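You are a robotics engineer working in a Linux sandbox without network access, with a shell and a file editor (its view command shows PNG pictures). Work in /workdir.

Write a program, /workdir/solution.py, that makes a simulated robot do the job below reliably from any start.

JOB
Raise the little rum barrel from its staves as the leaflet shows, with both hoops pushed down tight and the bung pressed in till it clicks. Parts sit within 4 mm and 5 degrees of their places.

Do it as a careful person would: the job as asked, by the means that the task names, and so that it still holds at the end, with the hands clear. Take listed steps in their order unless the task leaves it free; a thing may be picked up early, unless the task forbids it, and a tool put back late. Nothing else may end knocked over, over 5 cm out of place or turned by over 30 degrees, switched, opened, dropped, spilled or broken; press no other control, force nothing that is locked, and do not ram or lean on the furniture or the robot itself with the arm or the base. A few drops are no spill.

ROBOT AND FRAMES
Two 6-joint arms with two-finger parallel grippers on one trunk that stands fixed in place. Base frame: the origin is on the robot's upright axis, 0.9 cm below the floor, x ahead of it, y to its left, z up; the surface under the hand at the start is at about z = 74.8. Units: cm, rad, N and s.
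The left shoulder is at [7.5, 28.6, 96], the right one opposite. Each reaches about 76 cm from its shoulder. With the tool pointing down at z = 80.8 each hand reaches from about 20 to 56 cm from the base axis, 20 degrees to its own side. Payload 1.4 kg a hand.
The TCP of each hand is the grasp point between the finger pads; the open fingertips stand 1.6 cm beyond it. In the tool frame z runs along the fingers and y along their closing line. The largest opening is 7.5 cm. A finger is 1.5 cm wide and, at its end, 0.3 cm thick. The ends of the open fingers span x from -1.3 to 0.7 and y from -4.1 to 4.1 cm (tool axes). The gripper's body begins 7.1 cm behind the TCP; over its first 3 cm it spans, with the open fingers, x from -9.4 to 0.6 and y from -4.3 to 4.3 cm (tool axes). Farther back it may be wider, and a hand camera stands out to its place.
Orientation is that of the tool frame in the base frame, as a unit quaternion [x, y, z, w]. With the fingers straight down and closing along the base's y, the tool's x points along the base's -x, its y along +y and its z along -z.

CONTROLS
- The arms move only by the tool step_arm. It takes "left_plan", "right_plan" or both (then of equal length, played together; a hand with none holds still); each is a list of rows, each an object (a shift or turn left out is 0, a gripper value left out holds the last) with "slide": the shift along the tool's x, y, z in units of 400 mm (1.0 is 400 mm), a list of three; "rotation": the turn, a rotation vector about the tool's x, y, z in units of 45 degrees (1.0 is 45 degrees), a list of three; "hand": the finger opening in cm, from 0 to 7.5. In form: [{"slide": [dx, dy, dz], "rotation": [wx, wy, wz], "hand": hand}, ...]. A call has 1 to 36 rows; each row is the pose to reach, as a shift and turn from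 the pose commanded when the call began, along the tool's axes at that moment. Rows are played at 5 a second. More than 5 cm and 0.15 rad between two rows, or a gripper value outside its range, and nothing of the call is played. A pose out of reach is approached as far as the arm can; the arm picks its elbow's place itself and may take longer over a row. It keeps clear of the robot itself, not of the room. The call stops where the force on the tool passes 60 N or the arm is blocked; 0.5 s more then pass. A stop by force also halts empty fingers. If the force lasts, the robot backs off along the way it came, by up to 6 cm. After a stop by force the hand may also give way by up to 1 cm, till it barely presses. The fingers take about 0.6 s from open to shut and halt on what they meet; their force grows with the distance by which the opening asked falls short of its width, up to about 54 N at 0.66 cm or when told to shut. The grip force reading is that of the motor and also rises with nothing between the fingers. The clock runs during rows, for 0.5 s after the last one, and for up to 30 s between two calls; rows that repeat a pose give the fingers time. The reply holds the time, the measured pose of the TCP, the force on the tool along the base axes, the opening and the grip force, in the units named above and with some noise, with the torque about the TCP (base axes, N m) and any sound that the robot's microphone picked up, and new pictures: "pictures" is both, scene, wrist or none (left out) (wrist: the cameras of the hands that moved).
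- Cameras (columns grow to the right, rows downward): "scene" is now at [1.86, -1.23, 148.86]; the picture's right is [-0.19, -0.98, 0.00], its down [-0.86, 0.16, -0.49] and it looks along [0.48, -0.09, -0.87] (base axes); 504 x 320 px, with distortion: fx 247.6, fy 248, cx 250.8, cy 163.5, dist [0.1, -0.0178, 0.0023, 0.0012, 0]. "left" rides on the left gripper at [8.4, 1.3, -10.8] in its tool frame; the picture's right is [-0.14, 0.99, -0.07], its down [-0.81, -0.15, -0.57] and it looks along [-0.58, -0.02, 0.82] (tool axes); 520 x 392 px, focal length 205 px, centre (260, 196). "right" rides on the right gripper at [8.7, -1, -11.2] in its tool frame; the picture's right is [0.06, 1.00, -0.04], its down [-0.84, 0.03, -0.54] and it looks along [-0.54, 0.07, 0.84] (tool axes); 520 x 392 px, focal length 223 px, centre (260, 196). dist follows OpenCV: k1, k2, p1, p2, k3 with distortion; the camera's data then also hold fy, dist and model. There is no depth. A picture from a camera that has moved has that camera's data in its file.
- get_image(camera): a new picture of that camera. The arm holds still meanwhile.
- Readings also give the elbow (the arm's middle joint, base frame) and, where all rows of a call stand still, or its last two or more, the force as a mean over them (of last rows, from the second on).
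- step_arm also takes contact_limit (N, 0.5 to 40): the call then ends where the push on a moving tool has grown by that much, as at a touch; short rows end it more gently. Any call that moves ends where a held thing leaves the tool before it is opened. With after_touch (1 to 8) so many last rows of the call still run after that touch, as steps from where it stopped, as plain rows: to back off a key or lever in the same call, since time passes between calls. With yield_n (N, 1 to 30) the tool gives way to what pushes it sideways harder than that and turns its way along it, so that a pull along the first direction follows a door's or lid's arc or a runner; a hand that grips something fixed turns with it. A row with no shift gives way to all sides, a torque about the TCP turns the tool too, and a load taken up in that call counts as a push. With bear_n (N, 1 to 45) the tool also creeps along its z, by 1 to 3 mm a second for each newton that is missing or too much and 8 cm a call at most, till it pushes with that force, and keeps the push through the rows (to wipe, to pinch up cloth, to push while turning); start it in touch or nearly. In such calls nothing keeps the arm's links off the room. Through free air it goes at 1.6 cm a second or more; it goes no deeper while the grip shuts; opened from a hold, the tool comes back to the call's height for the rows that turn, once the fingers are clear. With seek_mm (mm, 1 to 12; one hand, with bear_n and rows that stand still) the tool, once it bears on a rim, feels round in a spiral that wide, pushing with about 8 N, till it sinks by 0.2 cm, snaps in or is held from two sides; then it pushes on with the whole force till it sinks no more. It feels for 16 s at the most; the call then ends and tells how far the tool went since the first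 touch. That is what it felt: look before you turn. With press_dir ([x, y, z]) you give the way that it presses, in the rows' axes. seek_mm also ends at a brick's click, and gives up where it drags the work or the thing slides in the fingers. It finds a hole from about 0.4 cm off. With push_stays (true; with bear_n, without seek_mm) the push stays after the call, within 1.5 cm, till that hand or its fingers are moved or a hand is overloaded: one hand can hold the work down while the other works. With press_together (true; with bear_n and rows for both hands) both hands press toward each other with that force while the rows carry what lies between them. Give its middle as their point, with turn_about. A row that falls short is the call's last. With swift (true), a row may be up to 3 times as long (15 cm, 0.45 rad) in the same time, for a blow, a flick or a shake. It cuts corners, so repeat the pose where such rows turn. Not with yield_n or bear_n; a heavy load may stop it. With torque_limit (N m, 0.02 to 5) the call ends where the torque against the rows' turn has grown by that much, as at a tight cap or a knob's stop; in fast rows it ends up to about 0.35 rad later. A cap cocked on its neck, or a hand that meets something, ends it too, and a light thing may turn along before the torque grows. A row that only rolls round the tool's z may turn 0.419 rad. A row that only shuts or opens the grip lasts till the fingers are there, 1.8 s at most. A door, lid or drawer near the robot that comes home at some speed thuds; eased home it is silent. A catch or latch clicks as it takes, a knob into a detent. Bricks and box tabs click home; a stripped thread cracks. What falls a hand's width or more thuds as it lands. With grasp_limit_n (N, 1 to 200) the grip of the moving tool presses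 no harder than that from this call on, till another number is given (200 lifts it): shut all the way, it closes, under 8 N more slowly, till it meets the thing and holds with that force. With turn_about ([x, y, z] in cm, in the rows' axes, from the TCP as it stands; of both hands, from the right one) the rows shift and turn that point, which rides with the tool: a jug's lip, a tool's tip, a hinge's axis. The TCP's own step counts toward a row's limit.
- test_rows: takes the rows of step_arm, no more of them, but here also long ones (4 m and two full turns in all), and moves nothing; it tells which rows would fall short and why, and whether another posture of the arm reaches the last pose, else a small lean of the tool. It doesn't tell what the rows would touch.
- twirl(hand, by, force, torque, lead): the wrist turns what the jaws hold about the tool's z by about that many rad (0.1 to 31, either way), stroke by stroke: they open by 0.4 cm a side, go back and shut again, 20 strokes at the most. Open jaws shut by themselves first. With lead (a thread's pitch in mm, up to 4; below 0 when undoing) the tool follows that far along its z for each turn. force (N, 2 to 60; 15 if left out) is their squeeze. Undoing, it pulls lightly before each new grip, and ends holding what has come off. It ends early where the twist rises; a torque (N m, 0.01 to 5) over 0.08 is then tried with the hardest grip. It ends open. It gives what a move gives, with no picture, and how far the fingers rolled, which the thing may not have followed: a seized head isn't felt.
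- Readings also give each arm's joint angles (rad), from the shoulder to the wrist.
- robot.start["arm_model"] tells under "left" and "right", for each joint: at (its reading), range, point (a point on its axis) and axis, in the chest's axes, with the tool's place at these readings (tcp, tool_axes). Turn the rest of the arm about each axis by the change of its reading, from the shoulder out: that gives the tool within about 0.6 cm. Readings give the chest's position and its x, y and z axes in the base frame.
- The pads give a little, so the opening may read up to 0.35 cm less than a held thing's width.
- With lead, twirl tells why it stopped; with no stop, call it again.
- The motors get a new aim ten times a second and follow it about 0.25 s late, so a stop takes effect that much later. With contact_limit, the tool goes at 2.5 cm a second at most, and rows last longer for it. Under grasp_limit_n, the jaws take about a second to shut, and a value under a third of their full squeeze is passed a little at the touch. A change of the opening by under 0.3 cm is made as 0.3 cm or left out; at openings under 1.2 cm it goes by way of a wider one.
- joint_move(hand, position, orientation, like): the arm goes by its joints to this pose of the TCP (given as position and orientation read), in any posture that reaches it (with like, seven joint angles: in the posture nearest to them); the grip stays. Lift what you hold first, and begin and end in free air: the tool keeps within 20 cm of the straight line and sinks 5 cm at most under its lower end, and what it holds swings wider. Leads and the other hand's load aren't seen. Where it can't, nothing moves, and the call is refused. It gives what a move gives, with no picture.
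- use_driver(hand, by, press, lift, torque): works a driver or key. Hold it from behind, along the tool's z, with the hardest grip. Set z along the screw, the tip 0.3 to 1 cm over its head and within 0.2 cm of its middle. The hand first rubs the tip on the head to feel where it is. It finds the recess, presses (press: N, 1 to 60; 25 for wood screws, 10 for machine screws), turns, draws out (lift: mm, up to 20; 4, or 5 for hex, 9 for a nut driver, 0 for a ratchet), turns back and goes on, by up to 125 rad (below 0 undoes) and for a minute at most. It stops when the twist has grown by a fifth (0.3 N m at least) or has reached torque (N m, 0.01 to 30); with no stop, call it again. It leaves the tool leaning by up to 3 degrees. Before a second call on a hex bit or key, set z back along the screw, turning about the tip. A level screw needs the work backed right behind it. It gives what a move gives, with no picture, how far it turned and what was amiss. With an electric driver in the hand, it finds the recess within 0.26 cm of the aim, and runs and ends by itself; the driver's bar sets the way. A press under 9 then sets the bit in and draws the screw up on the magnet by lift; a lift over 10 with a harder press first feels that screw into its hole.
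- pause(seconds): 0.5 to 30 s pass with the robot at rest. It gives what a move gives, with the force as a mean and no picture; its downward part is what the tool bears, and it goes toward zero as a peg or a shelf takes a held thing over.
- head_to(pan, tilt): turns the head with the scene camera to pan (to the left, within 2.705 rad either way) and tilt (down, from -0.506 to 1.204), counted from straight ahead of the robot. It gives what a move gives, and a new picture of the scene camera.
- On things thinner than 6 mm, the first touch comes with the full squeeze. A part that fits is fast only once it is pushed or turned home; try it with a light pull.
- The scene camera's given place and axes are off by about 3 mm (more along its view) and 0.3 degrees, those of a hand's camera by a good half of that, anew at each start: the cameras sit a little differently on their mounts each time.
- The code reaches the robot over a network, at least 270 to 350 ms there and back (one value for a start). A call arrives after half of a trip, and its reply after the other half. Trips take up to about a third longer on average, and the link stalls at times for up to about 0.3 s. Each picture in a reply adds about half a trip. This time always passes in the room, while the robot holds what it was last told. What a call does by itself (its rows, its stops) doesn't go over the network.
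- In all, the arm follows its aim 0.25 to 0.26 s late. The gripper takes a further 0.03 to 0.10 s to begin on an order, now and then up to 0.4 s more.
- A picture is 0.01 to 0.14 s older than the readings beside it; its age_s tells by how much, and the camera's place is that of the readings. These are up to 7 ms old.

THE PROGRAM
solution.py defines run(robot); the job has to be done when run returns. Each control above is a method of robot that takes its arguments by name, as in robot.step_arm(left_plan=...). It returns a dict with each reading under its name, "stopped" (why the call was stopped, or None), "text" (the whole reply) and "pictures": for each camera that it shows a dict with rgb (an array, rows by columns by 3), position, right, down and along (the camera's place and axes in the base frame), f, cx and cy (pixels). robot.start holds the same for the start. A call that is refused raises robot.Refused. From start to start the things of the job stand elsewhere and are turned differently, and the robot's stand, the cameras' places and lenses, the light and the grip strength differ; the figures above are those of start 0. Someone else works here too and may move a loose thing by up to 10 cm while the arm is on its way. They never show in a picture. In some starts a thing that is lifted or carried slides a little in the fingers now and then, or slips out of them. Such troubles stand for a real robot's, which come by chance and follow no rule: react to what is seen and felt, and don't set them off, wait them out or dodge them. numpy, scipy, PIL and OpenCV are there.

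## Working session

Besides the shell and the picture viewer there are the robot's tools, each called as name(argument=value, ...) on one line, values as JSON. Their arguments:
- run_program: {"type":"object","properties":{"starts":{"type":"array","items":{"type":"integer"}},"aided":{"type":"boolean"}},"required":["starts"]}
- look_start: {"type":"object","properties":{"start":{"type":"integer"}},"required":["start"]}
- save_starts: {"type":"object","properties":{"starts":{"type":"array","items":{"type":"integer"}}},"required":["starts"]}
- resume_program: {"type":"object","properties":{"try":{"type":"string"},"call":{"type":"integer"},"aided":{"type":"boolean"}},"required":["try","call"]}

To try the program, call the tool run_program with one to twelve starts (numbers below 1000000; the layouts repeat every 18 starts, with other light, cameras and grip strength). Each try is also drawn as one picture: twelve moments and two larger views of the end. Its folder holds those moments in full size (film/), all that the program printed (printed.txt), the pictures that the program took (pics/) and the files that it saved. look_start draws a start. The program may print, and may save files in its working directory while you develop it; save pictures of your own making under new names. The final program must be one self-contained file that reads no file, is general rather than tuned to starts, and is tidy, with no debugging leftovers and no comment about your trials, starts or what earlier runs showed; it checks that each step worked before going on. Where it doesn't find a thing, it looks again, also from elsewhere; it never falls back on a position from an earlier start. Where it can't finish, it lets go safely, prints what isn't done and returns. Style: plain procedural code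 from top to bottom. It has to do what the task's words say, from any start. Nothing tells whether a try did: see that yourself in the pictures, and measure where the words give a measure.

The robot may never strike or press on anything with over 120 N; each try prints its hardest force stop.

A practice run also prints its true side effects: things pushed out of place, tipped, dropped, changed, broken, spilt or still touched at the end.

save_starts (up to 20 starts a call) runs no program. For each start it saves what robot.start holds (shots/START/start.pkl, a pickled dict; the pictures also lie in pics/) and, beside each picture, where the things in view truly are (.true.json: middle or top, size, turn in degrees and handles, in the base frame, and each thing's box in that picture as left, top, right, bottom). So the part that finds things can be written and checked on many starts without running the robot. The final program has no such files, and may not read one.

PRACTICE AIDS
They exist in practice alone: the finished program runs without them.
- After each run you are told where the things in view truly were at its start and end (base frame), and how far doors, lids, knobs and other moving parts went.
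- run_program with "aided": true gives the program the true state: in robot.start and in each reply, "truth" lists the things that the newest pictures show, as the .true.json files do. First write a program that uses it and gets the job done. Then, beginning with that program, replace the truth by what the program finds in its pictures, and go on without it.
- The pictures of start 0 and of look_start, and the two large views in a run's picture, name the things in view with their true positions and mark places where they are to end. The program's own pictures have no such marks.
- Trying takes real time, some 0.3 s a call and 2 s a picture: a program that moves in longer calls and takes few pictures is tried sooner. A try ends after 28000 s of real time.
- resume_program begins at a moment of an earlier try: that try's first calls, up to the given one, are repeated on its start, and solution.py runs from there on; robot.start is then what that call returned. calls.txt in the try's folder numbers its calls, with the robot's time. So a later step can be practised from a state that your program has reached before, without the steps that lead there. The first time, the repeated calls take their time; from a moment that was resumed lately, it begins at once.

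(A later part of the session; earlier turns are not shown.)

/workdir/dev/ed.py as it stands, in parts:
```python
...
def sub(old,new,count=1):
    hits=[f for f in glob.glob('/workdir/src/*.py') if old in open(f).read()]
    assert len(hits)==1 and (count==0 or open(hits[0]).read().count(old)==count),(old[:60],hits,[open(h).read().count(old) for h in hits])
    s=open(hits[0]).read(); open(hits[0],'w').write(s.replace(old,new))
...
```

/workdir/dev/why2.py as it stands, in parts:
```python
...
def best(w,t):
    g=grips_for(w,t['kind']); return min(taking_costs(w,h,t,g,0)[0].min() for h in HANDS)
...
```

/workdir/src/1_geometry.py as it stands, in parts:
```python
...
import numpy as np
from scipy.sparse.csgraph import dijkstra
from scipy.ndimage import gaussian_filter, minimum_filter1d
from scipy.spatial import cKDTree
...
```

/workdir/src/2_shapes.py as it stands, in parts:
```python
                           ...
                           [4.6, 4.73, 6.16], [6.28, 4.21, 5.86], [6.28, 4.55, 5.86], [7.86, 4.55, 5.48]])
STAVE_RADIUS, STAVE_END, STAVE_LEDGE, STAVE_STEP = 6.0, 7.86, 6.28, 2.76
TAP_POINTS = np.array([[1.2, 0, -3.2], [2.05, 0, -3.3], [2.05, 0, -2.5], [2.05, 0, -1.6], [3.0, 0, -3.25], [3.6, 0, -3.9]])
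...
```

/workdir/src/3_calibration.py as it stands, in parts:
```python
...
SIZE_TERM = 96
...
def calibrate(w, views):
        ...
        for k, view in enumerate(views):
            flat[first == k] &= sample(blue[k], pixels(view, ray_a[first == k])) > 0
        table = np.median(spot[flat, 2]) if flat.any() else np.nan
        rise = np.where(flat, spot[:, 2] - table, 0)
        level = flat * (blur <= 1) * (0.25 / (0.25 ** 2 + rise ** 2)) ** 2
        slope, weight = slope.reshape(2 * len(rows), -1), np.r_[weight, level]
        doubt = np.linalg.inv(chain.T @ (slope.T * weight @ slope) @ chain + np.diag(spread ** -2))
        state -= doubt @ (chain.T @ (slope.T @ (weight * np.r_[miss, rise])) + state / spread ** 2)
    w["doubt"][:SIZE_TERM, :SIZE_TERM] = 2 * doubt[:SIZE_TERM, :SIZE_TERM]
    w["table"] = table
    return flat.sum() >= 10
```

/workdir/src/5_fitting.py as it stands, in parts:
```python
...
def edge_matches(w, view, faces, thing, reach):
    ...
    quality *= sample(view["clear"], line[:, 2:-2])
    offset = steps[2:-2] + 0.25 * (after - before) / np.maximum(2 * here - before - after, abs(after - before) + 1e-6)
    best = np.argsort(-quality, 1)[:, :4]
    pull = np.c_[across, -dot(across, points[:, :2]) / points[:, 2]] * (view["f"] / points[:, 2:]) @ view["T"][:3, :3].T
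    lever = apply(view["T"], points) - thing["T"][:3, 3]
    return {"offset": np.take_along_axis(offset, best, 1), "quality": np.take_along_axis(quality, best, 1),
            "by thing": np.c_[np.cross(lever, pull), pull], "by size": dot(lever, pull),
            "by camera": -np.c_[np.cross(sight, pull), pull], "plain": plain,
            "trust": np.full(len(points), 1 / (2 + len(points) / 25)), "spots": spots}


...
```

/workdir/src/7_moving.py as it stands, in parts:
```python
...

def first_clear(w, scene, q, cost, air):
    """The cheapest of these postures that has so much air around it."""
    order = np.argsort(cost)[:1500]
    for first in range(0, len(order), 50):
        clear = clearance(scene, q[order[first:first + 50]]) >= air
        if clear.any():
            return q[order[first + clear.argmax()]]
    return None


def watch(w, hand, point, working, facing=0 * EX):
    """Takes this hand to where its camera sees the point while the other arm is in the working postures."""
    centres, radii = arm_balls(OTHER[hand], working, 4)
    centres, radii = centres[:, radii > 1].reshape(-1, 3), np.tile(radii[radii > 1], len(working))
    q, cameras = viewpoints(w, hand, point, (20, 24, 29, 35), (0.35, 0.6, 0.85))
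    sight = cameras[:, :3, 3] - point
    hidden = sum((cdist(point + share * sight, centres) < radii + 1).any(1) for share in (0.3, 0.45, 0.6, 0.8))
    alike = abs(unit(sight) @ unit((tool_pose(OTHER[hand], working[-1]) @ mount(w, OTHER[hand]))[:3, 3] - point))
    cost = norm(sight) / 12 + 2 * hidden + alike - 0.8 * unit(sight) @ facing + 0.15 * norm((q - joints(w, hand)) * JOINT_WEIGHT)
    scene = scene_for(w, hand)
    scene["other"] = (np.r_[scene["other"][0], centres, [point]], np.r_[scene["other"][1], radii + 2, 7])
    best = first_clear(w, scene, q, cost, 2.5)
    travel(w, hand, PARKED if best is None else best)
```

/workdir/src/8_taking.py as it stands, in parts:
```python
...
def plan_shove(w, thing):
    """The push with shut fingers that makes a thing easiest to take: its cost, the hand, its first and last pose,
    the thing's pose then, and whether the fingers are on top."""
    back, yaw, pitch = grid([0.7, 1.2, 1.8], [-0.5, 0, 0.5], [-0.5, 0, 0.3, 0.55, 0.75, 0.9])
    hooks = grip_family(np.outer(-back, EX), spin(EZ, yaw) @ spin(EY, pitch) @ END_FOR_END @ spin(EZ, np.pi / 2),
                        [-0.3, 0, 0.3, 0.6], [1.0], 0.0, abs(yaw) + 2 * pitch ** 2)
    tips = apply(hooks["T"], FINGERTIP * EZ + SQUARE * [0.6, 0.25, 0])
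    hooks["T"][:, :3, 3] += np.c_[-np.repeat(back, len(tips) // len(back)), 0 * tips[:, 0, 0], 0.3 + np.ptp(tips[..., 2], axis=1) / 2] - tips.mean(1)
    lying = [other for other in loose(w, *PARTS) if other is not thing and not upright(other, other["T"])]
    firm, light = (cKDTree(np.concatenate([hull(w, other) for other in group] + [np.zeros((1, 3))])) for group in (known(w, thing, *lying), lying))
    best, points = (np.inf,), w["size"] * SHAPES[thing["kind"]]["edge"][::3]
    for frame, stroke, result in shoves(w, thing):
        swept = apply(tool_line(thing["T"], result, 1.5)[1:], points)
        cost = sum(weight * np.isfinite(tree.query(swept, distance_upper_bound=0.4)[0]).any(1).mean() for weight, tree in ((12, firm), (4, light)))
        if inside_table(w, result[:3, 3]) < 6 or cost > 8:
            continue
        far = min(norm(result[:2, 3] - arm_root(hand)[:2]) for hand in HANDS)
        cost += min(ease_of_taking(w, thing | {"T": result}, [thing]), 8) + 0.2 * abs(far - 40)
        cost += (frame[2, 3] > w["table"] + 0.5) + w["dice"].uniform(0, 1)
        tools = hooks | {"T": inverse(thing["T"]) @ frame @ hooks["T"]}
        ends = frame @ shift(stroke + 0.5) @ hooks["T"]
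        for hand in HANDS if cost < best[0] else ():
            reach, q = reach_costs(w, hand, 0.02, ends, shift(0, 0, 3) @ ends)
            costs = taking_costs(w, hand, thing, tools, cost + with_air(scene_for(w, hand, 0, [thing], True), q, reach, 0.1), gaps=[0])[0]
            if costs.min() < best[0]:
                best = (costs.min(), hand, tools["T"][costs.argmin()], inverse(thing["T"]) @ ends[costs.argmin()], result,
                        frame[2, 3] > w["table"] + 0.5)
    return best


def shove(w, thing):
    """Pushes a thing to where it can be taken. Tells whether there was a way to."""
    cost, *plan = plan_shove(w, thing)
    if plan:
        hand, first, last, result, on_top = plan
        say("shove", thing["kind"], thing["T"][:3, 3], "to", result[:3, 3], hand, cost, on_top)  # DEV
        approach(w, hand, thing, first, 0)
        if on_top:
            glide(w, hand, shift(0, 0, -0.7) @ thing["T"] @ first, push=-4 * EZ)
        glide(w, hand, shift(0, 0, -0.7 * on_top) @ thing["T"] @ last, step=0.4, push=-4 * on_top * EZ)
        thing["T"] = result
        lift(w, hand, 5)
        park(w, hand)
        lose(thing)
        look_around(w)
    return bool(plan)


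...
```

```bash
cd /workdir && sed -n 301,600p src/9_job.py
```

```text
    """Poses, level, tilted or cocked and turned as this one, of a part between its place on the barrel and this height above it."""
    foot = the(w, "foot")["T"]
    stage, bearing = grid(np.arange(6), np.arange(0, 6.2, 1.05))
    rise = height * np.array([0, 0.25, 0.5, 0.75, 1, 0.25])[stage]
    tilt = np.where(stage < 5, np.minimum(rise, height - rise) / 6, 0.28)
    poses = foot @ seat_of(w, kind, rise, bearing) @ spin(EY, tilt) @ spin(EZ, yaw_of(inverse(foot) @ T) - bearing)
    return poses[(tilt > 0) | (bearing == 0)]


def find_on_barrel(w, thing):
    """Finds a part that may have sunk or tilted on its way down to its place."""
    relocate(w, thing, [thing["T"], *on_the_way_down(w, thing["kind"], off_seat(w, thing)[0], thing["T"])], *HANDS)
    confirm(w, thing, 0.45 if thing["kind"] in HOOPS else 0.35)


def plan_press(w, thing, pressed, berth):
    """The hand and its pose, in the foot's frame, for pressing a part where it stands high, away from the sides just pressed.
    Near the staves' tops the fingers keep further out by the berth. On the bung they stand as square as they can."""
    foot, (radius, height) = the(w, "foot")["T"], w["size"] * np.array(PRESSED_AT[thing["kind"]])
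    bearing, lean, slant, yaw = grid(np.arange(0, 6.2, 0.26), [-0.1, 0, 0.1, 0.2], np.arange(-0.45, 0.5, 0.15), np.arange(-0.9, 1, 0.3))
    out = spin(EZ, bearing)[:, :3, 0]
    now = inverse(foot) @ thing["T"]
    spots = now[:3, 3] + height * now[:3, 2] + radius * (out - np.outer(out @ now[:3, 2], now[:3, 2]))
    spots += out * np.interp(w["size"] * BARREL_TOP - spots[:, 2:], [0.8, 2.3], [berth, 0])
    tools = shift(*spots.T) @ spin(EZ, bearing) @ spin(EY, np.pi + lean) @ spin(EX, slant) @ spin(EZ, yaw) @ shift(0, 0, -FINGERTIP)
    used = sum(weight * out @ side for weight, side in zip((0.6, 0.4), pressed[::-1]))
    own = 3 * abs(lean - 0.03) + 4 * slant ** 2 + 0.7 * yaw ** 2 + (used - 5 * spots[:, 2]) / (np.ptp(spots[:, 2]) + 0.4)
    if thing["kind"] == "bung":
        own = abs(tools[:, 2, :2]) @ [30, 10] + w["dice"].uniform(0, len(pressed), len(tools))
        tools = tools @ shift(*np.clip(tools[:, 2, :2] * [3, 1], -0.5, 0.5).T)
    options = []
    for hand in HANDS:
        costs, q = reach_costs(w, hand, 0.06, *(foot @ shift(0, 0, up) @ tools for up in (0, -1.5, 3)))
        costs = with_air(scene_for(w, hand, 0, [thing], alone=True), q, costs + own, -0.6)
        options.append((costs.min(), hand, tools[costs.argmin()], out[costs.argmin()]))
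    cost, *plan = min(options, key=lambda option: option[0])
    if np.isinf(cost):
        raise RuntimeError("no hand can press on the %s" % thing["kind"])
    return plan


def press(w, thing, force, pressed, berth=0.0, enough=-0.7):
    """Presses a part down with the shut fingertips, and notes the side. Gives how far short of its place the tips stayed.
    It ends early when that is down to enough."""
    foot = the(w, "foot")
    hand, place, side = plan_press(w, thing, pressed, berth)
    say("press", thing["kind"], hand, foot["T"][:3, :3] @ side, (foot["T"] @ place)[:3, 2], berth)  # DEV
    pressed.append(side)
    take_posts(w, hand, shift(*3.5 * EZ + 1.2 * side) @ place, place, place[:3, 3] * [0.5, 0.5, 1] - 2 * EZ, side, 0)
    steer(w, hand, foot, shift(*1.8 * EZ + 0.5 * side) @ place, HANDS, 0.25, 2)
    steer(w, hand, foot, shift(0, 0, 0.7) @ place, HANDS, 0.15, 3, 1)
    glide(w, hand, foot["T"] @ shift(0, 0, -0.3) @ place, step=0.3)
    for push in (2, 4, 6, 9, *range(force % 6 + 12, force + 1, 6)):
        push_down(w, hand, foot["T"] @ place, push)
        tip = apply(inverse(foot["T"] @ seat_of(w, thing["kind"])) @ tool(w, hand), FINGERTIP * EZ)
        short = tip[2] - w["size"] * PRESSED_AT[thing["kind"]][1] + FLEX * push
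        say("  tip", push, norm(tip[:2]), short)  # DEV
        if short < enough or w["clicked"] and thing["kind"] == "bung":
            break
    ease_off(w, hand)
    glide(w, hand, shift(0, 0, 4) @ tool(w, hand))
    find_on_barrel(w, thing)
    return short


def high_side(w, thing):
    """How far the highest side of a hoop or of the head is above its place."""
    rise, _, tilt = off_seat(w, thing)
    return rise + tilt * PRESSED_AT[thing["kind"]][0]


def riding(w, hoop):
    """Whether a side of the hoop rests on the staves' tops."""
    return high_side(w, hoop) > w["size"] * (BARREL_TOP - SEAT_HEIGHTS[hoop["kind"]]) - 0.15


def fit_hoop(w, kind):
    """Lays a hoop over the staves and drives it down, side after side."""
    foot, thing, pressed, berth = the(w, "foot"), the(w, kind), [], 0.35 * (kind == "wide hoop")
    if holder(w, thing) or off_seat(w, thing)[1] > 1.5 or riding(w, thing) and at_hand(w, thing):
        hand, _, place = bring(w, [thing], shift(0, 0, w["size"] * BARREL_TOP - 0.5) @ spin(EZ, np.arange(0, 6.2, 0.26)), BARREL_TOP * EZ)
        for height, within in ((1.6, 0.3), (0.8, 0.12), (0.3, 0.3), (0, 0.4)):
            steer(w, hand, foot, shift(0, 0, height) @ place, HANDS, within, 3)
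        for push in (4, 8, 12) if kind == "small hoop" else ():
            if high_side(w, thing) > 1.0:      # any deeper, the inner finger would be wedged against the staves
                work_in(w, hand, -push * EZ, *place @ SPIRAL[:None if riding(w, thing) else 1])
        let_go(w, hand)
        find_on_barrel(w, thing)
        snap(w, "laid on")  # DEV
    while len(pressed) < 3 or high_side(w, thing) > 0.3:
        if len(pressed) >= (3 if riding(w, thing) else 10):
            raise RuntimeError("the %s would not go down" % kind)
        before = high_side(w, thing)
        barely_on = kind == "small hoop" and before > 0.9      # a full press would cock it onto the staves' tops
        short = press(w, thing, 25 if len(pressed) < 4 else 38, pressed, berth, before - 0.45 if barely_on else -0.7)
        if high_side(w, thing) > max(before - 0.4, 1.5):
            berth += 0.15 if short > 2.8 else -0.1
        snap(w, "pressed")  # DEV
    thing["seat"] = kind


def work_in(w, hand, push, *places):
    """Moves what the hand holds over these places while it pushes so, all in the foot's frame, and looks."""
    foot = the(w, "foot")["T"]
    bear(w, hand, foot[:3, :3] @ push, *foot @ places @ inverse(w["arms"][hand]["grip"]))
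    check_hold(w, hand)
    look(w, *HANDS)
    w["arms"][hand]["held"]["kind"] in STAVES or off_seat(w, w["arms"][hand]["held"])  # DEV


def fit_head(w):
    """Dips one edge of the head between the staves, slides it home against them, and levels it onto their ledge."""
    foot, thing, pressed = the(w, "foot"), the(w, "head"), []
    if holder(w, thing) or abs(off_seat(w, thing)[0]) > 0.9:
        hand, _, seat = bring(w, [thing], seat_of(w, "head", 0, np.arange(8) * EIGHTH), BARREL_TOP * EZ)
        steer(w, hand, foot, seat @ shift(-0.6, 0, 2.7) @ spin(EY, HEAD_DIP), HANDS, 0.15, 3)
        steer(w, hand, foot, seat @ shift(-0.6, 0, 1.9) @ spin(EY, HEAD_DIP), HANDS, 0.25, 2)
        work_in(w, hand, -3 * EZ, seat @ shift(-0.6) @ spin(EY, HEAD_DIP))
        wiggle = shift(0, 0.3 * np.array([0, 1, -1, 1, -1, 0])) @ spin(EZ, 0.04 * np.array([0, 1, 1, -1, -1, 0]))
        for tilt in (HEAD_DIP, 0.12, 0.05, 0):
            work_in(w, hand, 7 * tilt * seat[:3, 0] - 4 * EZ, *seat @ shift(2 * tilt) @ wiggle @ spin(EY, tilt))
        for push in (6, 9, 12):
            if off_seat(w, thing)[0] > 0.3:
                work_in(w, hand, -push * EZ, *seat @ SPIRAL)
        work_in(w, hand, -EZ, seat)
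        let_go(w, hand)
        find_on_barrel(w, thing)
    for _ in range(3):
        rise, aside, tilt = off_seat(w, thing)
        if rise + 4 * tilt < 0.35 and aside < 0.5:
            thing["seat"] = "head"
            return
        press(w, thing, 15, pressed)
    raise RuntimeError("the head would not go in")


def insert_bung(w):
    """Feels the bung into the head's hole, and pushes it in till it stands there."""
    foot, thing = the(w, "foot"), the(w, "bung")
    hand, _, seat = bring(w, [thing], seat_of(w, "bung", 1.0, np.arange(0, 6.2, 0.26)), BARREL_TOP * EZ)
    for height, within in ((1.4, 0.2), (0.6, 0.08), (0.2, 0.2)):
        seat[:2, 3] = apply(inverse(foot["T"]) @ the(w, "head")["T"], 2.2 * EZ)[:2]
        steer(w, hand, foot, shift(0, 0, height) @ seat, HANDS, within, 3)
    w["clicked"] = False
    for push in (3, 4, 6, 8):
        work_in(w, hand, -push * EZ, *seat @ SPIRAL[:1 if push == 3 else None])
        if off_seat(w, thing)[0] < 1.2 * w["size"] and norm((inverse(foot["T"] @ seat) @ thing["T"])[:2, 3]) < 0.25:
            break
    else:
        raise RuntimeError("the bung did not find its hole")
    snap(w, "bung in")  # DEV
    for push in (9, 13):
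        work_in(w, hand, -push * EZ, seat)
    let_go(w, hand)
    find_on_barrel(w, thing)
    snap(w, "bung stands")  # DEV


def drive_bung(w):
    """Grips the standing bung high on its cap, with the wrist right above it, sets it straight and pushes till it clicks."""
    foot, thing, options = the(w, "foot"), the(w, "bung"), []
    grips = grip_family(np.tile(2.6 * w["size"] * EZ, (24, 1)), spin(EZ, np.arange(24) * np.pi / 24) @ END_FOR_END,
                        np.arange(-0.3, 0.35, 0.06), [0.65], 2.52 * w["size"])
    now = inverse(foot["T"]) @ thing["T"]
    straight = shift(*apply(now, EZ) - EZ) @ spin(EZ, yaw_of(now))
    for hand in HANDS:
        costs, q = reach_costs(w, hand, 0.03, *(foot["T"] @ T @ grips["T"] for T in (straight, now, shift(0, 0, 3) @ now)))
        leads = np.array([strain(w, hand, posture, -BUNG_FORCE * EZ) for posture in q])
        centres, radii = arm_balls(hand, q + leads, 3)
        costs += 20 * norm(leads[:, 3:]) + 10 * (-joint_room(q + leads)).clip(0) + 0.3 * (radii - body_gaps(centres)).max(1, initial=0)
        options.append((costs.min(), hand, costs.argmin()))
    cost, hand, number = min(options)
    say("drive", options, (foot["T"] @ straight @ grips["T"][number])[:3, 2])  # DEV
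    if np.isinf(cost):
        return
    grip = grips["T"][number]
    take_posts(w, hand, shift(0, 0, 3) @ now @ grip, now @ grip, BARREL_TOP * EZ, 0 * EX, 3.8)
    steer(w, hand, thing, shift(0, 0, 1.5) @ grip, HANDS, 0.25, 2)
    steer(w, hand, thing, grip, HANDS, 0.12, 3)
    close_on(w, hand, thing, grips, number)
    place = foot["T"] @ straight @ inverse(w["arms"][hand]["grip"])
    try:
        for push in range(BUNG_FORCE % 5, BUNG_FORCE + 1, 5):
            if not w["clicked"]:
                push_down(w, hand, place, push)
                dev_bung(w, hand)  # DEV
    finally:
        if holder(w, thing):
            let_go(w, hand, 1.0)
    find_on_barrel(w, thing)


def bung_home(w):
    return w["clicked"] and off_seat(w, the(w, "bung"))[0] < 0.45


def fit_bung(w):
    """Sets the bung in and pushes it home: in a grip and, where that slides on it, with the fingertips on its top."""
    thing, pressed = the(w, "bung"), []
    if holder(w, thing) or max(off_seat(w, thing) / np.array([1.5, 0.5, 0.25])) > 1:
        insert_bung(w)
    for push, *details in ([drive_bung], [drive_bung], [press, thing, BUNG_FORCE, pressed], [press, thing, BUNG_FORCE, pressed]):
        if not bung_home(w):
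            push(w, *details)
    if not bung_home(w):
        raise RuntimeError("the bung did not click home")
    thing["seat"] = "bung"


def withdraw(w, hand):
    """Backs the hand off the straight way that gives it the most air, and parks it."""
    if w["arms"][hand]["push"].any():
        ease_off(w, hand)
    scene, start = scene_for(w, hand), tool(w, hand)
    if clearance(scene, joints(w, hand))[0] < 1:
        ways = unit(np.array([EZ, -start[:3, 2], EZ - start[:3, 2], EZ - EX]))
        q = joints_for(hand, shift(*np.transpose(np.arange(1, 6)[:, None, None] * ways)) @ start)
        q = q.clip(JOINT_LOW + scene["misread"], JOINT_HIGH + scene["misread"])
        follow(w, hand, q[clearance(scene, q).reshape(len(ways), -1).clip(max=1).sum(1).argmax()])
    park(w, hand)


def lay_aside(w, keep=(), anyhow=False):
    """Empties the hands of all but these things; anyhow, as they hang in the fingers."""
    for arm in w["arms"].values():
        if arm["held"] and not any(arm["held"] is thing for thing in keep):
            turn = (spin(EY, np.pi - 0.5) @ arm["grip"])[:3, :3] if anyhow else None
            set_down(w, arm["held"], free_places(w, arm["held"], site_of(w), turn))


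def recover(w, kind, troubles):
    """Before a step that needs such a part: clears the hands away, and looks for what is missing or may have moved."""
    for hand in sorted(HANDS, key=lambda hand: bool(w["arms"][hand]["held"])):
        withdraw(w, hand)
    if troubles % 3 == 0 < troubles:
        lay_aside(w, (), troubles > 3)
    unsought = any(thing["T"] is None and thing["sought"] < 2 for thing in w["things"])
    if unsought or troubles % 2 == 0 < troubles or the(w, "foot")["T"] is None or not loose(w, kind):
        look_around(w)
    if not loose(w, kind) and steps_left(w)[0][1] == kind:
        raise RuntimeError("no %s was found" % kind)


def steps_left(w):
    """The steps still to do, in the leaflet's order: what each is called, the part that it needs, and how it is done."""
    steps = {"foot": ("foot", "foot", ready_foot)}
    steps |= {slot: ("stave %d" % (slot + 1), STAVES[slot == 0], raise_stave, slot) for slot in range(8)}
    for kind, *how in (("wide hoop", fit_hoop, "wide hoop"), ("head", fit_head), ("small hoop", fit_hoop, "small hoop"), ("bung", fit_bung)):
        steps[kind] = (kind, kind, *how)
    return [step for seat, step in steps.items() if not any(thing["seat"] == seat for thing in w["things"])]


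def attempt(w, step, *details):
    """Tells whether the step went through without a trouble."""
    try:
        step(w, *details)
    except Exception as trouble:
        say(traceback.format_exc()) if not isinstance(trouble, RuntimeError) else 0  # DEV
        say("TROUBLE", trouble, traceback.format_exc().count("File"), [l.split()[-1] for l in traceback.format_exc().split("\n") if "File" in l])  # DEV
        print("Trouble:", trouble)
        return False
    return True


def build(w):
    """Does the steps in their order. A step that runs into trouble is begun anew from what is then seen."""
    troubles = 0
    for _ in range(80):
        if not steps_left(w) or troubles > MOST_TROUBLES:
            return
        name, kind, *how = steps_left(w)[0]
        snap(w, "step " + name)  # DEV
        if attempt(w, recover, kind, troubles) and (steps_left(w)[0][0] != name or attempt(w, *how)):
            troubles = 0
        else:
            troubles += 1


def run(robot):
    w = new_world(robot)
    if any(attempt(w, get_bearings) for _ in range(3)):
        build(w)
        any(attempt(w, lay_aside, (), number > 0) for number in range(4))
        for hand in HANDS * 2:
            attempt(w, withdraw, hand)
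    if steps_left(w):
        print("Not done:", ", ".join(step[0] for step in steps_left(w)))
```

```bash
cd /workdir && cat dev/ed.py && for n in 120 125 130 135 140; do echo $n $(awk -v n=$n 'length>n' solution.py | wc -l); done; grep -v '# DEV' src/*.py | awk -F: '{l=length($0)-length($1)-1} l>130' 
```

```text
import glob,re
def sub(old,new,count=1):
    hits=[f for f in glob.glob('/workdir/src/*.py') if old in open(f).read()]
    assert len(hits)==1 and (count==0 or open(hits[0]).read().count(old)==count),(old[:60],hits,[open(h).read().count(old) for h in hits])
    s=open(hits[0]).read(); open(hits[0],'w').write(s.replace(old,new))
def fn(name,new):
    """replace a whole function"""
    for f in glob.glob('/workdir/src/*.py'):
        s=open(f).read(); m=re.search(r'^def %s\(.*?(?=\n\n\n|\n?\Z)'%name,s,re.S|re.M)
        if m:
            s=s[:m.start()]+new.strip('\n')+s[m.end():]
            open(f,'w').write(s if new.strip() else s.replace('\n\n\n\n\n\n','\n\n\n').rstrip('\n')+'\n'); return
    assert 0,name
120 128
125 84
130 53
135 28
140 14
src/2_shapes.py:WEIGHTS = {"oak stave": 0.5, "tap stave": 0.6, "foot": 4.5, "wide hoop": 0.7, "small hoop": 0.55, "head": 0.4, "bung": 0.1}      # N
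src/3_calibration.py:    w = {"robot": robot, "things": things, "size": 1.0, "arms": {}, "grips": {}, "gathered": 0, "clicked": False, "dice": np.random.default_rng(0),
src/5_fitting.py:    depth, paint = (column.reshape(2, -1) for column in first_hits(view, faces, np.r_[spots - 0.3 * across, spots + 0.3 * across]))
src/5_fitting.py:    before_room = (paint == TABLE).any(0) & (inside_table(w, eye + sight * (w["table"] - eye[2]) / np.minimum(sight[:, 2:], -0.01)) < 0)
src/5_fitting.py:    agree = np.where(plain[:, None], 0.6, np.clip(0.4 + dot(unit(jump), unit(palette[paint[1]] - palette[paint[0]])[:, None]), 0, 1))
src/5_fitting.py:        slopes[:, ARM_TERMS[hand]] = jacobian(hand, joints(w, hand), thing["T"][:3, 3]) @ error_terms(w, hand, arm["read"], arm["way"])
src/6_finding.py:    _, patches, facts, _ = cv2.connectedComponentsWithStats(cv2.morphologyEx(bare.astype(np.uint8), cv2.MORPH_OPEN, np.ones((3, 3))))
src/6_finding.py:            score = volume.ravel()[((cells + 60) @ steps[2:])[:, None] + np.c_[paint, z.clip(0, len(heights) - 1), x, y] @ steps] @ weight.astype(np.float32)
src/6_finding.py:    slots = {"stave block": shift(0, w["size"] * slot) @ spin(EZ, yaw) @ shift(*w["size"] * np.array([1.31, 0, 7])) @ spin(EY, 0.03),
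src/6_finding.py:        sums += [shown * np.where(clear, like, 0.3)[:, :-100] @ weight, shown @ weight, dot(outline, like[:, -100:]), outline.sum(1)]
src/6_finding.py:        poses = pose(spin(tries[:, :3] * spread[:3])[:, :3, :3] @ thing["T"][:3, :3], thing["T"][:3, 3] + tries[:, 3:] * spread[3:])
src/6_finding.py:    same, turned = (settle(w, views, {"kind": "oak stave", "T": thing["T"] @ turn}, others, (4, 2, 2), ANY_WAY / 3) for turn in BOTH_WAYS)
src/6_finding.py:        brass = np.where(oak, np.minimum(2 * glints - 0.5, 0.5), np.clip(5 * (warmth - 0.3), -1, bare * (inside_table(w, behind) > 2)))
src/7_moving.py:    return np.concatenate([part.min(-1, initial=3.0) for part in np.split(np.array([things, rest]) - radii, [len(BALL_MARGIN)], -1)]).T
src/7_moving.py:        inside = inside_table(w, apply(tool_pose(scene["hand"], q), scene["load"]).mean(1)) - 1 if len(scene["load"]) else np.full(len(q), 3.0)
src/7_moving.py:        away = [end.min() + care * (end - end.min()) + 4 * norm((q - at) * JOINT_WEIGHT)[:, None] for end, at in zip(ends, (start, goal))]
src/7_moving.py:            a, b = np.unravel_index(np.argmin(apart + w["dice"].uniform(0, 9, (len(apart), 1)) + w["dice"].uniform(0, 9, len(apart.T))), apart.shape)
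src/7_moving.py:            aims = w["dice"].choice(tip, 30) + w["dice"].normal([0, -0.5, 0, 0, 0, 0], 1 / JOINT_WEIGHT, (30, 6)) * w["dice"].uniform(0.05, 0.7, (30, 1))
src/7_moving.py:    """How far the soft joints' commands have to lead them, to push so with the fingertips, or with a held thing that they also bear."""
src/7_moving.py:                  bear_n=float(np.clip(-unit(way)[2] * force, 1, 45)), push_stays=True, press_dir=(unit(way) @ aim[:3, :3]).tolist())
src/7_moving.py:    bearing, slope, distance, roll, aside = grid(np.arange(0, 6.2, 0.35), slopes, distances, np.arange(0, 6.2, 0.4), [-0.35, 0, 0.35])
src/8_taking.py:LEADING_POINTS = {kind: SQUARE * [0.5, 1.8, 0] + [-1.1, 0, -STAVE_END] if kind in STAVES else 0.6 * SHAPES[kind]["radius"] * SQUARE
src/8_taking.py:    T = (shift(*np.transpose(spots)) @ frames)[spot] @ spin(EZ, flip) @ spin(EY, -slant) @ shift(0.3 * depth, 0, depth - FINGERTIP)
src/8_taking.py:    return {"T": T, "held": T, "slide": 0 * depth, "width": np.broadcast_to(widths, len(spots))[spot], "span": np.max(widths) + 0 * depth,
src/8_taking.py:                            spin(EZ, roll) @ spin(EY, way * np.pi / 2), [-0.6, -0.3, 0, 0.25, 0.5, 0.75, 1.0], [0.42, 0.55, 0.7, 0.9, 1.4],
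src/8_taking.py:                                [-0.4, -0.1, 0.2, 0.5, 0.8], [0.8, 1.4], size * (outside - inside), 0.01 * (z + 2) ** 2 + 3 * abs(roll)))
src/8_taking.py:    families.append(scoop_family(rims @ spin(EX, way * np.pi / 2) @ spin(EZ, -np.pi / 2), [-0.1, 0.1, 0.3], [0.4, 0.55, 0.7], size * 1.3, 5.2))
src/8_taking.py:    families.append(scoop_family(rims @ spin(EX, way * np.pi / 2) @ spin(EZ, np.pi / 2), [-0.1, 0.1, 0.3], [0.35, 0.5], size * 1.3, 5.2))
src/8_taking.py:        width, rolls, slants = (3.12, [0.2], []) if kind == "head" else (2.52, [0.35, 0.62, 0.72], [-1.1, -0.82, 0.42, 0.7, 0.9, 1.1])
src/8_taking.py:        return grip_family(size * np.outer(height, EZ), spin(EZ, bearing) @ spin(EX, np.pi + roll), [-0.55, -0.28, 0, 0.28, 0.55] + slants,
src/8_taking.py:    tips = apply(poses, FINGERTIP * EZ + SQUARE * [0.45, 0.5, 0] + SQUARE * EY * np.where(grips["slide"], grips["span"], grips["width"])[:, None, None] / 2)
src/8_taking.py:    usable = by_upper_end(grips) if upright(thing, places) else grips["cost"] < grips["cost"].min() + (1.2 if thing["kind"] in PASSED_ON else 9)
src/8_taking.py:    """Brings the tool, or what it holds, to a pose in the thing's frame, as seen by these hands. Trims the aim for the arm's sag."""
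src/8_taking.py:    slips = w["dice"].normal(0, [0.12, 0.2, 0.06, 0.5, 0.1, 0.5], (100, 6)) * np.interp(np.arange(100), [0, 15, 45, 100], [0, 1.5, 1.5, 3.5])[:, None]
src/8_taking.py:            onward = {hand: np.minimum(placing[hand], (passing[hand] + onward[OTHER[hand]][grips["firm"], None]).min(0)) for hand in HANDS}
src/8_taking.py:            glide(w, hand, *start @ shift(0, 0, FINGERTIP - np.linspace(0, 1.5, 8)) @ spin(EY, swing * np.tile([1, -1], 4)) @ shift(0, 0, -FINGERTIP),
src/8_taking.py:    """Ways to push or drag a thing along the table: a frame at its outline or top with x along the way, the stroke, and its pose then."""
src/8_taking.py:            yield frame @ shift(1, 0, points[norm(points[:, :2]) < 1.5, 2].max()), stroke, shift(*stroke * frame[:3, 0]) @ thing["T"]
src/8_taking.py:    hooks["T"][:, :3, 3] += np.c_[-np.repeat(back, len(tips) // len(back)), 0 * tips[:, 0, 0], 0.3 + np.ptp(tips[..., 2], axis=1) / 2] - tips.mean(1)
src/8_taking.py:    firm, light = (cKDTree(np.concatenate([hull(w, other) for other in group] + [np.zeros((1, 3))])) for group in (known(w, thing, *lying), lying))
src/8_taking.py:        cost = sum(weight * np.isfinite(tree.query(swept, distance_upper_bound=0.4)[0]).any(1).mean() for weight, tree in ((12, firm), (4, light)))
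src/8_taking.py:            costs = taking_costs(w, hand, thing, tools, cost + with_air(scene_for(w, hand, 0, [thing], True), q, reach, 0.1), gaps=[0])[0]
src/9_job.py:SURVEY = np.array([[0.89, -0.14, 1.63, 1.3, 1.6, 0.88], [-0.44, -0.21, 2.13, 1.01, 0.9, 1.86], [-0.42, -0.06, 1.89, 1.3, 1.41, -0.33],
src/9_job.py:                   [0.9, 0.15, 1.86, 0.75, 2.32, -1.83], [0.64, 0.74, 0.84, 1.3, 1.79, -1.89], [0.05, 0.47, 1.28, 1.42, 1.98, -1.83],
src/9_job.py:        later = w | {"things": w["things"] + [{"kind": "tap stave", "T": foot @ stave_seat(w, slot, out=0.5)} for slot in range(8)]}
src/9_job.py:        cost += sum(np.isfinite(scene["points"].query(point + far * unit(sight), distance_upper_bound=0.8)[0]) for far in range(3, 13))
src/9_job.py:    views = take_posts(w, hand, hovering(thing, places[number]) @ inverse(in_hand), places[number] @ inverse(in_hand), point, facing)
src/9_job.py:    """Poses, level, tilted or cocked and turned as this one, of a part between its place on the barrel and this height above it."""
src/9_job.py:    bearing, lean, slant, yaw = grid(np.arange(0, 6.2, 0.26), [-0.1, 0, 0.1, 0.2], np.arange(-0.45, 0.5, 0.15), np.arange(-0.9, 1, 0.3))
src/9_job.py:    tools = shift(*spots.T) @ spin(EZ, bearing) @ spin(EY, np.pi + lean) @ spin(EX, slant) @ spin(EZ, yaw) @ shift(0, 0, -FINGERTIP)
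src/9_job.py:        hand, _, place = bring(w, [thing], shift(0, 0, w["size"] * BARREL_TOP - 0.5) @ spin(EZ, np.arange(0, 6.2, 0.26)), BARREL_TOP * EZ)
src/9_job.py:        costs += 20 * norm(leads[:, 3:]) + 10 * (-joint_room(q + leads)).clip(0) + 0.3 * (radii - body_gaps(centres)).max(1, initial=0)
src/9_job.py:    for kind, *how in (("wide hoop", fit_hoop, "wide hoop"), ("head", fit_head), ("small hoop", fit_hoop, "small hoop"), ("bung", fit_bung)):
```

```bash
cd /workdir && cp -r src src_bak048 && cat > dev/t1.py <<'EOF'
exec(open('/workdir/dev/ed.py').read())
sub("from scipy.sparse.csgraph import dijkstra\n","")
sub("STAVE_RADIUS, STAVE_END, STAVE_LEDGE, STAVE_STEP = 6.0, 7.86, 6.28, 2.76","STAVE_RADIUS, STAVE_END = 6.0, 7.86")
sub("def first_clear(w, scene,","def first_clear(scene,")
sub("first_clear(w, scene, q, cost, 2.5)","first_clear(scene, q, cost, 2.5)")
sub("first_clear(w, scene,","first_clear(scene,",2)
sub('''    """The push with shut fingers that makes a thing easiest to take: its cost, the hand, its first and last pose,
    the thing's pose then, and whether the fingers are on top."""''','''    """The push with shut fingers that makes a thing easiest to take: the hand, its first and last pose,
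    the thing's pose then, and whether the fingers are on top."""''')
sub('''                        frame[2, 3] > w["table"] + 0.5)
    return best
''','''                        frame[2, 3] > w["table"] + 0.5)
    return best[1:]
''')
sub("    cost, *plan = plan_shove(w, thing)","    plan = plan_shove(w, thing)")
sub('result[:3, 3], hand, cost, on_top)  # DEV','result[:3, 3], hand, on_top)  # DEV')
sub('''    w["doubt"][:SIZE_TERM, :SIZE_TERM] = 2 * doubt[:SIZE_TERM, :SIZE_TERM]
    w["table"] = table
    return flat.sum() >= 10''','''    if flat.sum() < 5:
        raise RuntimeError("the table's top was not to be made out")
    w["doubt"][:SIZE_TERM, :SIZE_TERM] = 2 * doubt[:SIZE_TERM, :SIZE_TERM]
    w["table"] = table''')
sub(', "spots": spots}','}')
sub('''"gathered": 0, "clicked": False, "dice": np.random.default_rng(0),
         "doubt"''','''"gathered": 0, "clicked": False,
         "dice": np.random.default_rng(0),
         "doubt"''')
EOF
python dev/t1.py; grep -n '"spots"\|first_clear\|plan_shove\|calibrate(' dev/*.py | cut -c1-160 | head -20
```

```text
dev/t1.py:4:sub("def first_clear(w, scene,","def first_clear(scene,")
dev/t1.py:5:sub("first_clear(w, scene, q, cost, 2.5)","first_clear(scene, q, cost, 2.5)")
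dev/t1.py:6:sub("first_clear(w, scene,","first_clear(scene,",2)
dev/t1.py:15:sub("    cost, *plan = plan_shove(w, thing)","    plan = plan_shove(w, thing)")
dev/t1.py:23:sub(', "spots": spots}','}')
dev/t5.py:4:    w,V,th=load(f'010_start{s}'); calibrate(w,V); pickle.dump((w,V,th),open(f'/tmp/cal{s}.pkl','wb'))
dev/t7.py:19:        w,V,th=load(glob.glob(f'/workdir/runs/01[01]_start{s}')[0].split('/')[-1]) if s<18 else load2(s); calibrate(w,V); pickle.dump((w,V,th),open
```

```bash
cd /workdir && cat dev/hooks.py | head -120; cat dev/r1.py; ls runs | tail -15; ls runs/048_start113 | head
```

```text
# ---- development hooks
import pickle, time, sys, traceback, glob
DEV = dict(n=0, t0=time.time(), log=None, truth=[], clock=0)
np.set_printoptions(precision=2, suppress=True, linewidth=200)
def say(*a):
    if DEV['log'] is None: DEV['log'] = open('log.txt', 'w', buffering=1) if DEV.get('live') else sys.stdout
    print(DEV['n'], *[('%.2f' % x if isinstance(x, (float, np.floating)) else np.array(x) if isinstance(x, list) and x and isinstance(x[0], (float, np.floating)) else x) for x in a], file=DEV['log'])
class Counting:
    def __init__(self, robot): self._r = robot
    def __getattr__(self, k):
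        v = getattr(self._r, k)
        if k in ('start', 'Refused'): return v
        def call(**kw):
            r = v(**kw)
            DEV['n'] += 1
            DEV['clock'] = r.get('clock', DEV['clock'])
            if r.get('pictures') and r.get('truth'): DEV['truth'] = r['truth']
            return r
        return call
def dev_reply(w, hand, reply):
    arm = w['arms'][hand]
    extra = [l for l in reply['text'].split('\n') if l.strip() and not l.startswith(('left_', 'right_', 'left joints', 'right joints', 'chest', 'head', 'clock'))]
    extra = [l for l in extra if 'played' not in l or reply['stopped']]
    err = 1000 * (arm['read'] - arm['aim']) if 'aim' in arm else np.zeros(6)
    if DEV.get('live'):
        with open('moves.pkl', 'ab') as f: pickle.dump(dict(n=DEV['n'], hand=hand, cmd=DEV.get('cmd'), aim=arm.get('aim'), read=arm['read'], F=reply[hand + '_wrist_force'], M=reply[hand + '_ft_torque'], held=arm['held'] and arm['held']['kind'], grip=arm.get('grip'), stopped=reply['stopped']), f)
    say('     .', hand[0], tool(w, hand)[:3, 3], 'op', arm['opening'], 'F', np.round(reply[hand + '_wrist_force']).astype(int), 'e', np.round(err).astype(int), *extra)
def dev_overlay(w, view, sc=2):
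    things = [t for t in known(w) if t['kind'] != 'leaflet' and in_sight(view, t, 60)]
    im = cv2.resize(view['rgb'][..., ::-1], None, fx=sc, fy=sc, interpolation=cv2.INTER_CUBIC); F = faces_in_view(w, view, things)
    for t in things:
        m = edge_matches(w, view, F, t, 2)
        if m:
            ok = (m['quality'] * (abs(m['offset']) < 1)).max(1) > .15
            for p, o in zip(m['spots'], ok): cv2.circle(im, tuple(np.round(((p + .5) * sc - .5) * 4).astype(int)), 4, (0, 255, 0) if o else (255, 0, 255), -1, cv2.LINE_8, 2)
    return im
def dev_look(w, views):
    if DEV.get('live'):
        os.makedirs('looks', exist_ok=True)
        pickle.dump(dict(size=w['size'], table=w['table'], inside=w['inside'].astype(np.float16), things=w['things'], arms=w['arms'], truth=DEV['truth'], doubt=w['doubt'].astype(np.float32),
                         views=[{k: v[k] for k in ('hand', 'f', 'centre', 'T', 'read', 'way', 'terms', 'call')} for v in views]), open('looks/%d.pkl' % DEV['n'], 'wb'))
    eye = views[0]['T'][:3, 3]
    near = sorted([t for t in known(w) if t.get('shown', 0) > 20], key=lambda t: norm(t['T'][:3, 3] - eye) - 99 * bool(holder(w, t)) - 10 * (t['kind'] == 'foot'))[:5]
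    say('    look', ''.join(v['hand'][0] for v in views), ' '.join('%s%s %d/%d' % ('*' * bool(holder(w, t)), t['kind'][:4], 100 * t['support'], t['shown']) for t in near))
def snap(w, tag):
    say('SNAP', tag, 'real %d s, clock %d, cpu %d, size %.3f' % (time.time() - DEV['t0'], DEV['clock'], time.process_time(), w['size']))
    if DEV.get('live'): pickle.dump({k: v for k, v in w.items() if k not in ('robot', 'grips')}, open('snap%d.pkl' % DEV['n'], 'wb'))
def dev_world(robot, resume=None):
    DEV['live'] = True
    robot = Counting(robot)
    if resume:
        w = pickle.load(open(glob.glob('/workdir/runs/%s*/snap%d.pkl' % resume)[0], 'rb')); w['robot'] = robot; DEV['n'] = resume[1]
    else: w = new_world(robot)
    w['dbg'] = []; w['grips'] = {}
    w.setdefault('gathered', 0); w.setdefault('clicked', False)
    for a in w['arms'].values(): a.setdefault('trim', np.zeros(3))
    for t in w['things']: t.setdefault('missed', []); t.setdefault('ends', 0); t.setdefault('tap', np.array([5.0 * (t['kind'] == 'tap stave'), 0]))
    if not resume: pickle.dump((robot.start, robot.start.get('truth')), open('start.pkl', 'wb'))
    return w
TOP = GROOVE_HEIGHT + 2 * STAVE_END
def rel(w, kind):
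    T = inverse(the(w, 'foot')['T']) @ the(w, kind)['T']
    say('REL', kind, T[:3, 3], 'z/size %.2f' % (T[2, 3] / w['size']), 'tilt', np.degrees(T[:2, 2]), 'sup %.2f' % the(w, kind)['support'])
def leans(w):
    F = the(w, 'foot')['T']
    say('LEANS', np.array([np.degrees(difference(inverse(F @ stave_seat(w, t['seat'])) @ t['T'], pose())[:2]) for t in sorted([t for t in w['things'] if t['kind'] in STAVES and t['seat'] is not None], key=lambda t: t['seat'])]).T.round(1).tolist())
def dev_bung(w, hand):
    if not DEV.get('bench'): return
    w['robot'].get_image(camera=OTHER[hand])
    T = {t['name']: t for t in DEV['truth']}
    if 'barrel bung' in T and 'barrel head' in T:
        b, h = T['barrel bung'], T['barrel head']
        say('TRUE', np.array(b['centre']) - h['centre'], b['tilt'], h['centre'], h['tilt'])
RESUME = None
MOST_TROUBLES = 7
def run(robot):
    w = dev_world(robot, RESUME)
    try:
        if not RESUME: get_bearings(w)
        build(w)
        say('LEFT', [s[0] for s in steps_left(w)])
        if not steps_left(w):
            for hand in HANDS: attempt(w, withdraw, hand)
        snap(w, 'end')
    except Exception:
        say(traceback.format_exc())
047_start94
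047_start98
047_start99
048_start109
048_start110
048_start111
048_start112
048_start113
048_start114
048_start115
048_start116
048_start119
048_start120
048_start122
048_start123
calls.txt
film
film.png
log.txt
looks
moves.pkl
pics
printed.txt
snap1049.pkl
snap1124.pkl
```

```bash
cd /workdir && head -c 1500 runs/048_start113/calls.txt; echo; sed -n 200,204p runs/048_start113/calls.txt | cut -c1-600; ls runs/048_start113/pics | head -8; cat runs/048_start113/pics/$(ls runs/048_start113/pics | grep json | sed -n 8p) | head -c 800; df -h /workdir | tail -1
```

```text
1 1.0 s joint_move
2 2.3 s joint_move
3 4.2 s joint_move
4 4.5 s get_image
5 6.6 s joint_move
6 6.9 s get_image
7 8.9 s joint_move
8 9.3 s get_image
9 11.3 s joint_move
10 11.7 s get_image
11 13.6 s joint_move
12 13.9 s get_image
13 15.5 s joint_move
14 15.9 s get_image
15 17.3 s joint_move
16 17.7 s get_image
17 19.2 s joint_move
18 19.6 s get_image
19 21.4 s joint_move
20 21.8 s get_image
21 23.9 s joint_move
22 24.2 s get_image
23 26.3 s joint_move
24 26.6 s get_image
25 28.6 s joint_move
26 28.9 s get_image
27 31.0 s joint_move
28 31.4 s get_image
29 33.3 s joint_move
30 33.6 s get_image
31 35.2 s joint_move
32 35.5 s get_image
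33 37.0 s joint_move
34 37.4 s get_image
35 38.9 s joint_move
36 39.2 s get_image
37 41.1 s joint_move
38 41.4 s get_image
39 77.8 s step_arm
40 78.8 s joint_move
41 79.2 s get_image
42 81.3 s step_arm
43 81.6 s get_image
44 83.3 s step_arm
45 83.7 s get_image
46 85.8 s step_arm
47 88.5 s step_arm
48 88.9 s get_image
49 96.9 s step_arm
50 97.9 s joint_move
51 98.2 s get_image
52 100.1 s step_arm
53 100.4 s get_image
54 101.9 s step_arm
55 102.2 s get_image
56 104.3 s step_arm
57 106.2 s step_arm
58 106.5 s get_image
59 111.2 s step_arm
60 112.2 s joint_move
61 121.3 s step_arm
62 122.4 s joint_move
63 122.7 s get_image
64 124.8 s step_arm
65 125.2 s get_image
66 126.8 s step_arm
67 127.2 s get_image
68 129.3 s step_arm
69 132.0 s step_arm
70 132.4 s get_image
71 135.7 s step_arm
72 136.7 s joint_move
73 137.1 s get_image
74 138.9 s step_arm
75 139.
200 364.6 s get_image
201 366.3 s step_arm
202 366.6 s get_image
203 368.9 s step_arm
204 370.6 s step_arm
000_left.json
000_left.png
000_right.json
000_right.png
000_scene.json
000_scene.png
004_left.json
004_left.png
{"position": [54.87, 9.22, 112.87], "right": [0.4019, -0.8944, 0.1963], "down": [-0.9033, -0.352, 0.2451], "along": [-0.15, -0.2758, -0.9494], "f": 243.3, "cx": 260.0, "cy": 196.0, "age_s": 0.044}/dev/vda        252G   26G   56G  32% /
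```

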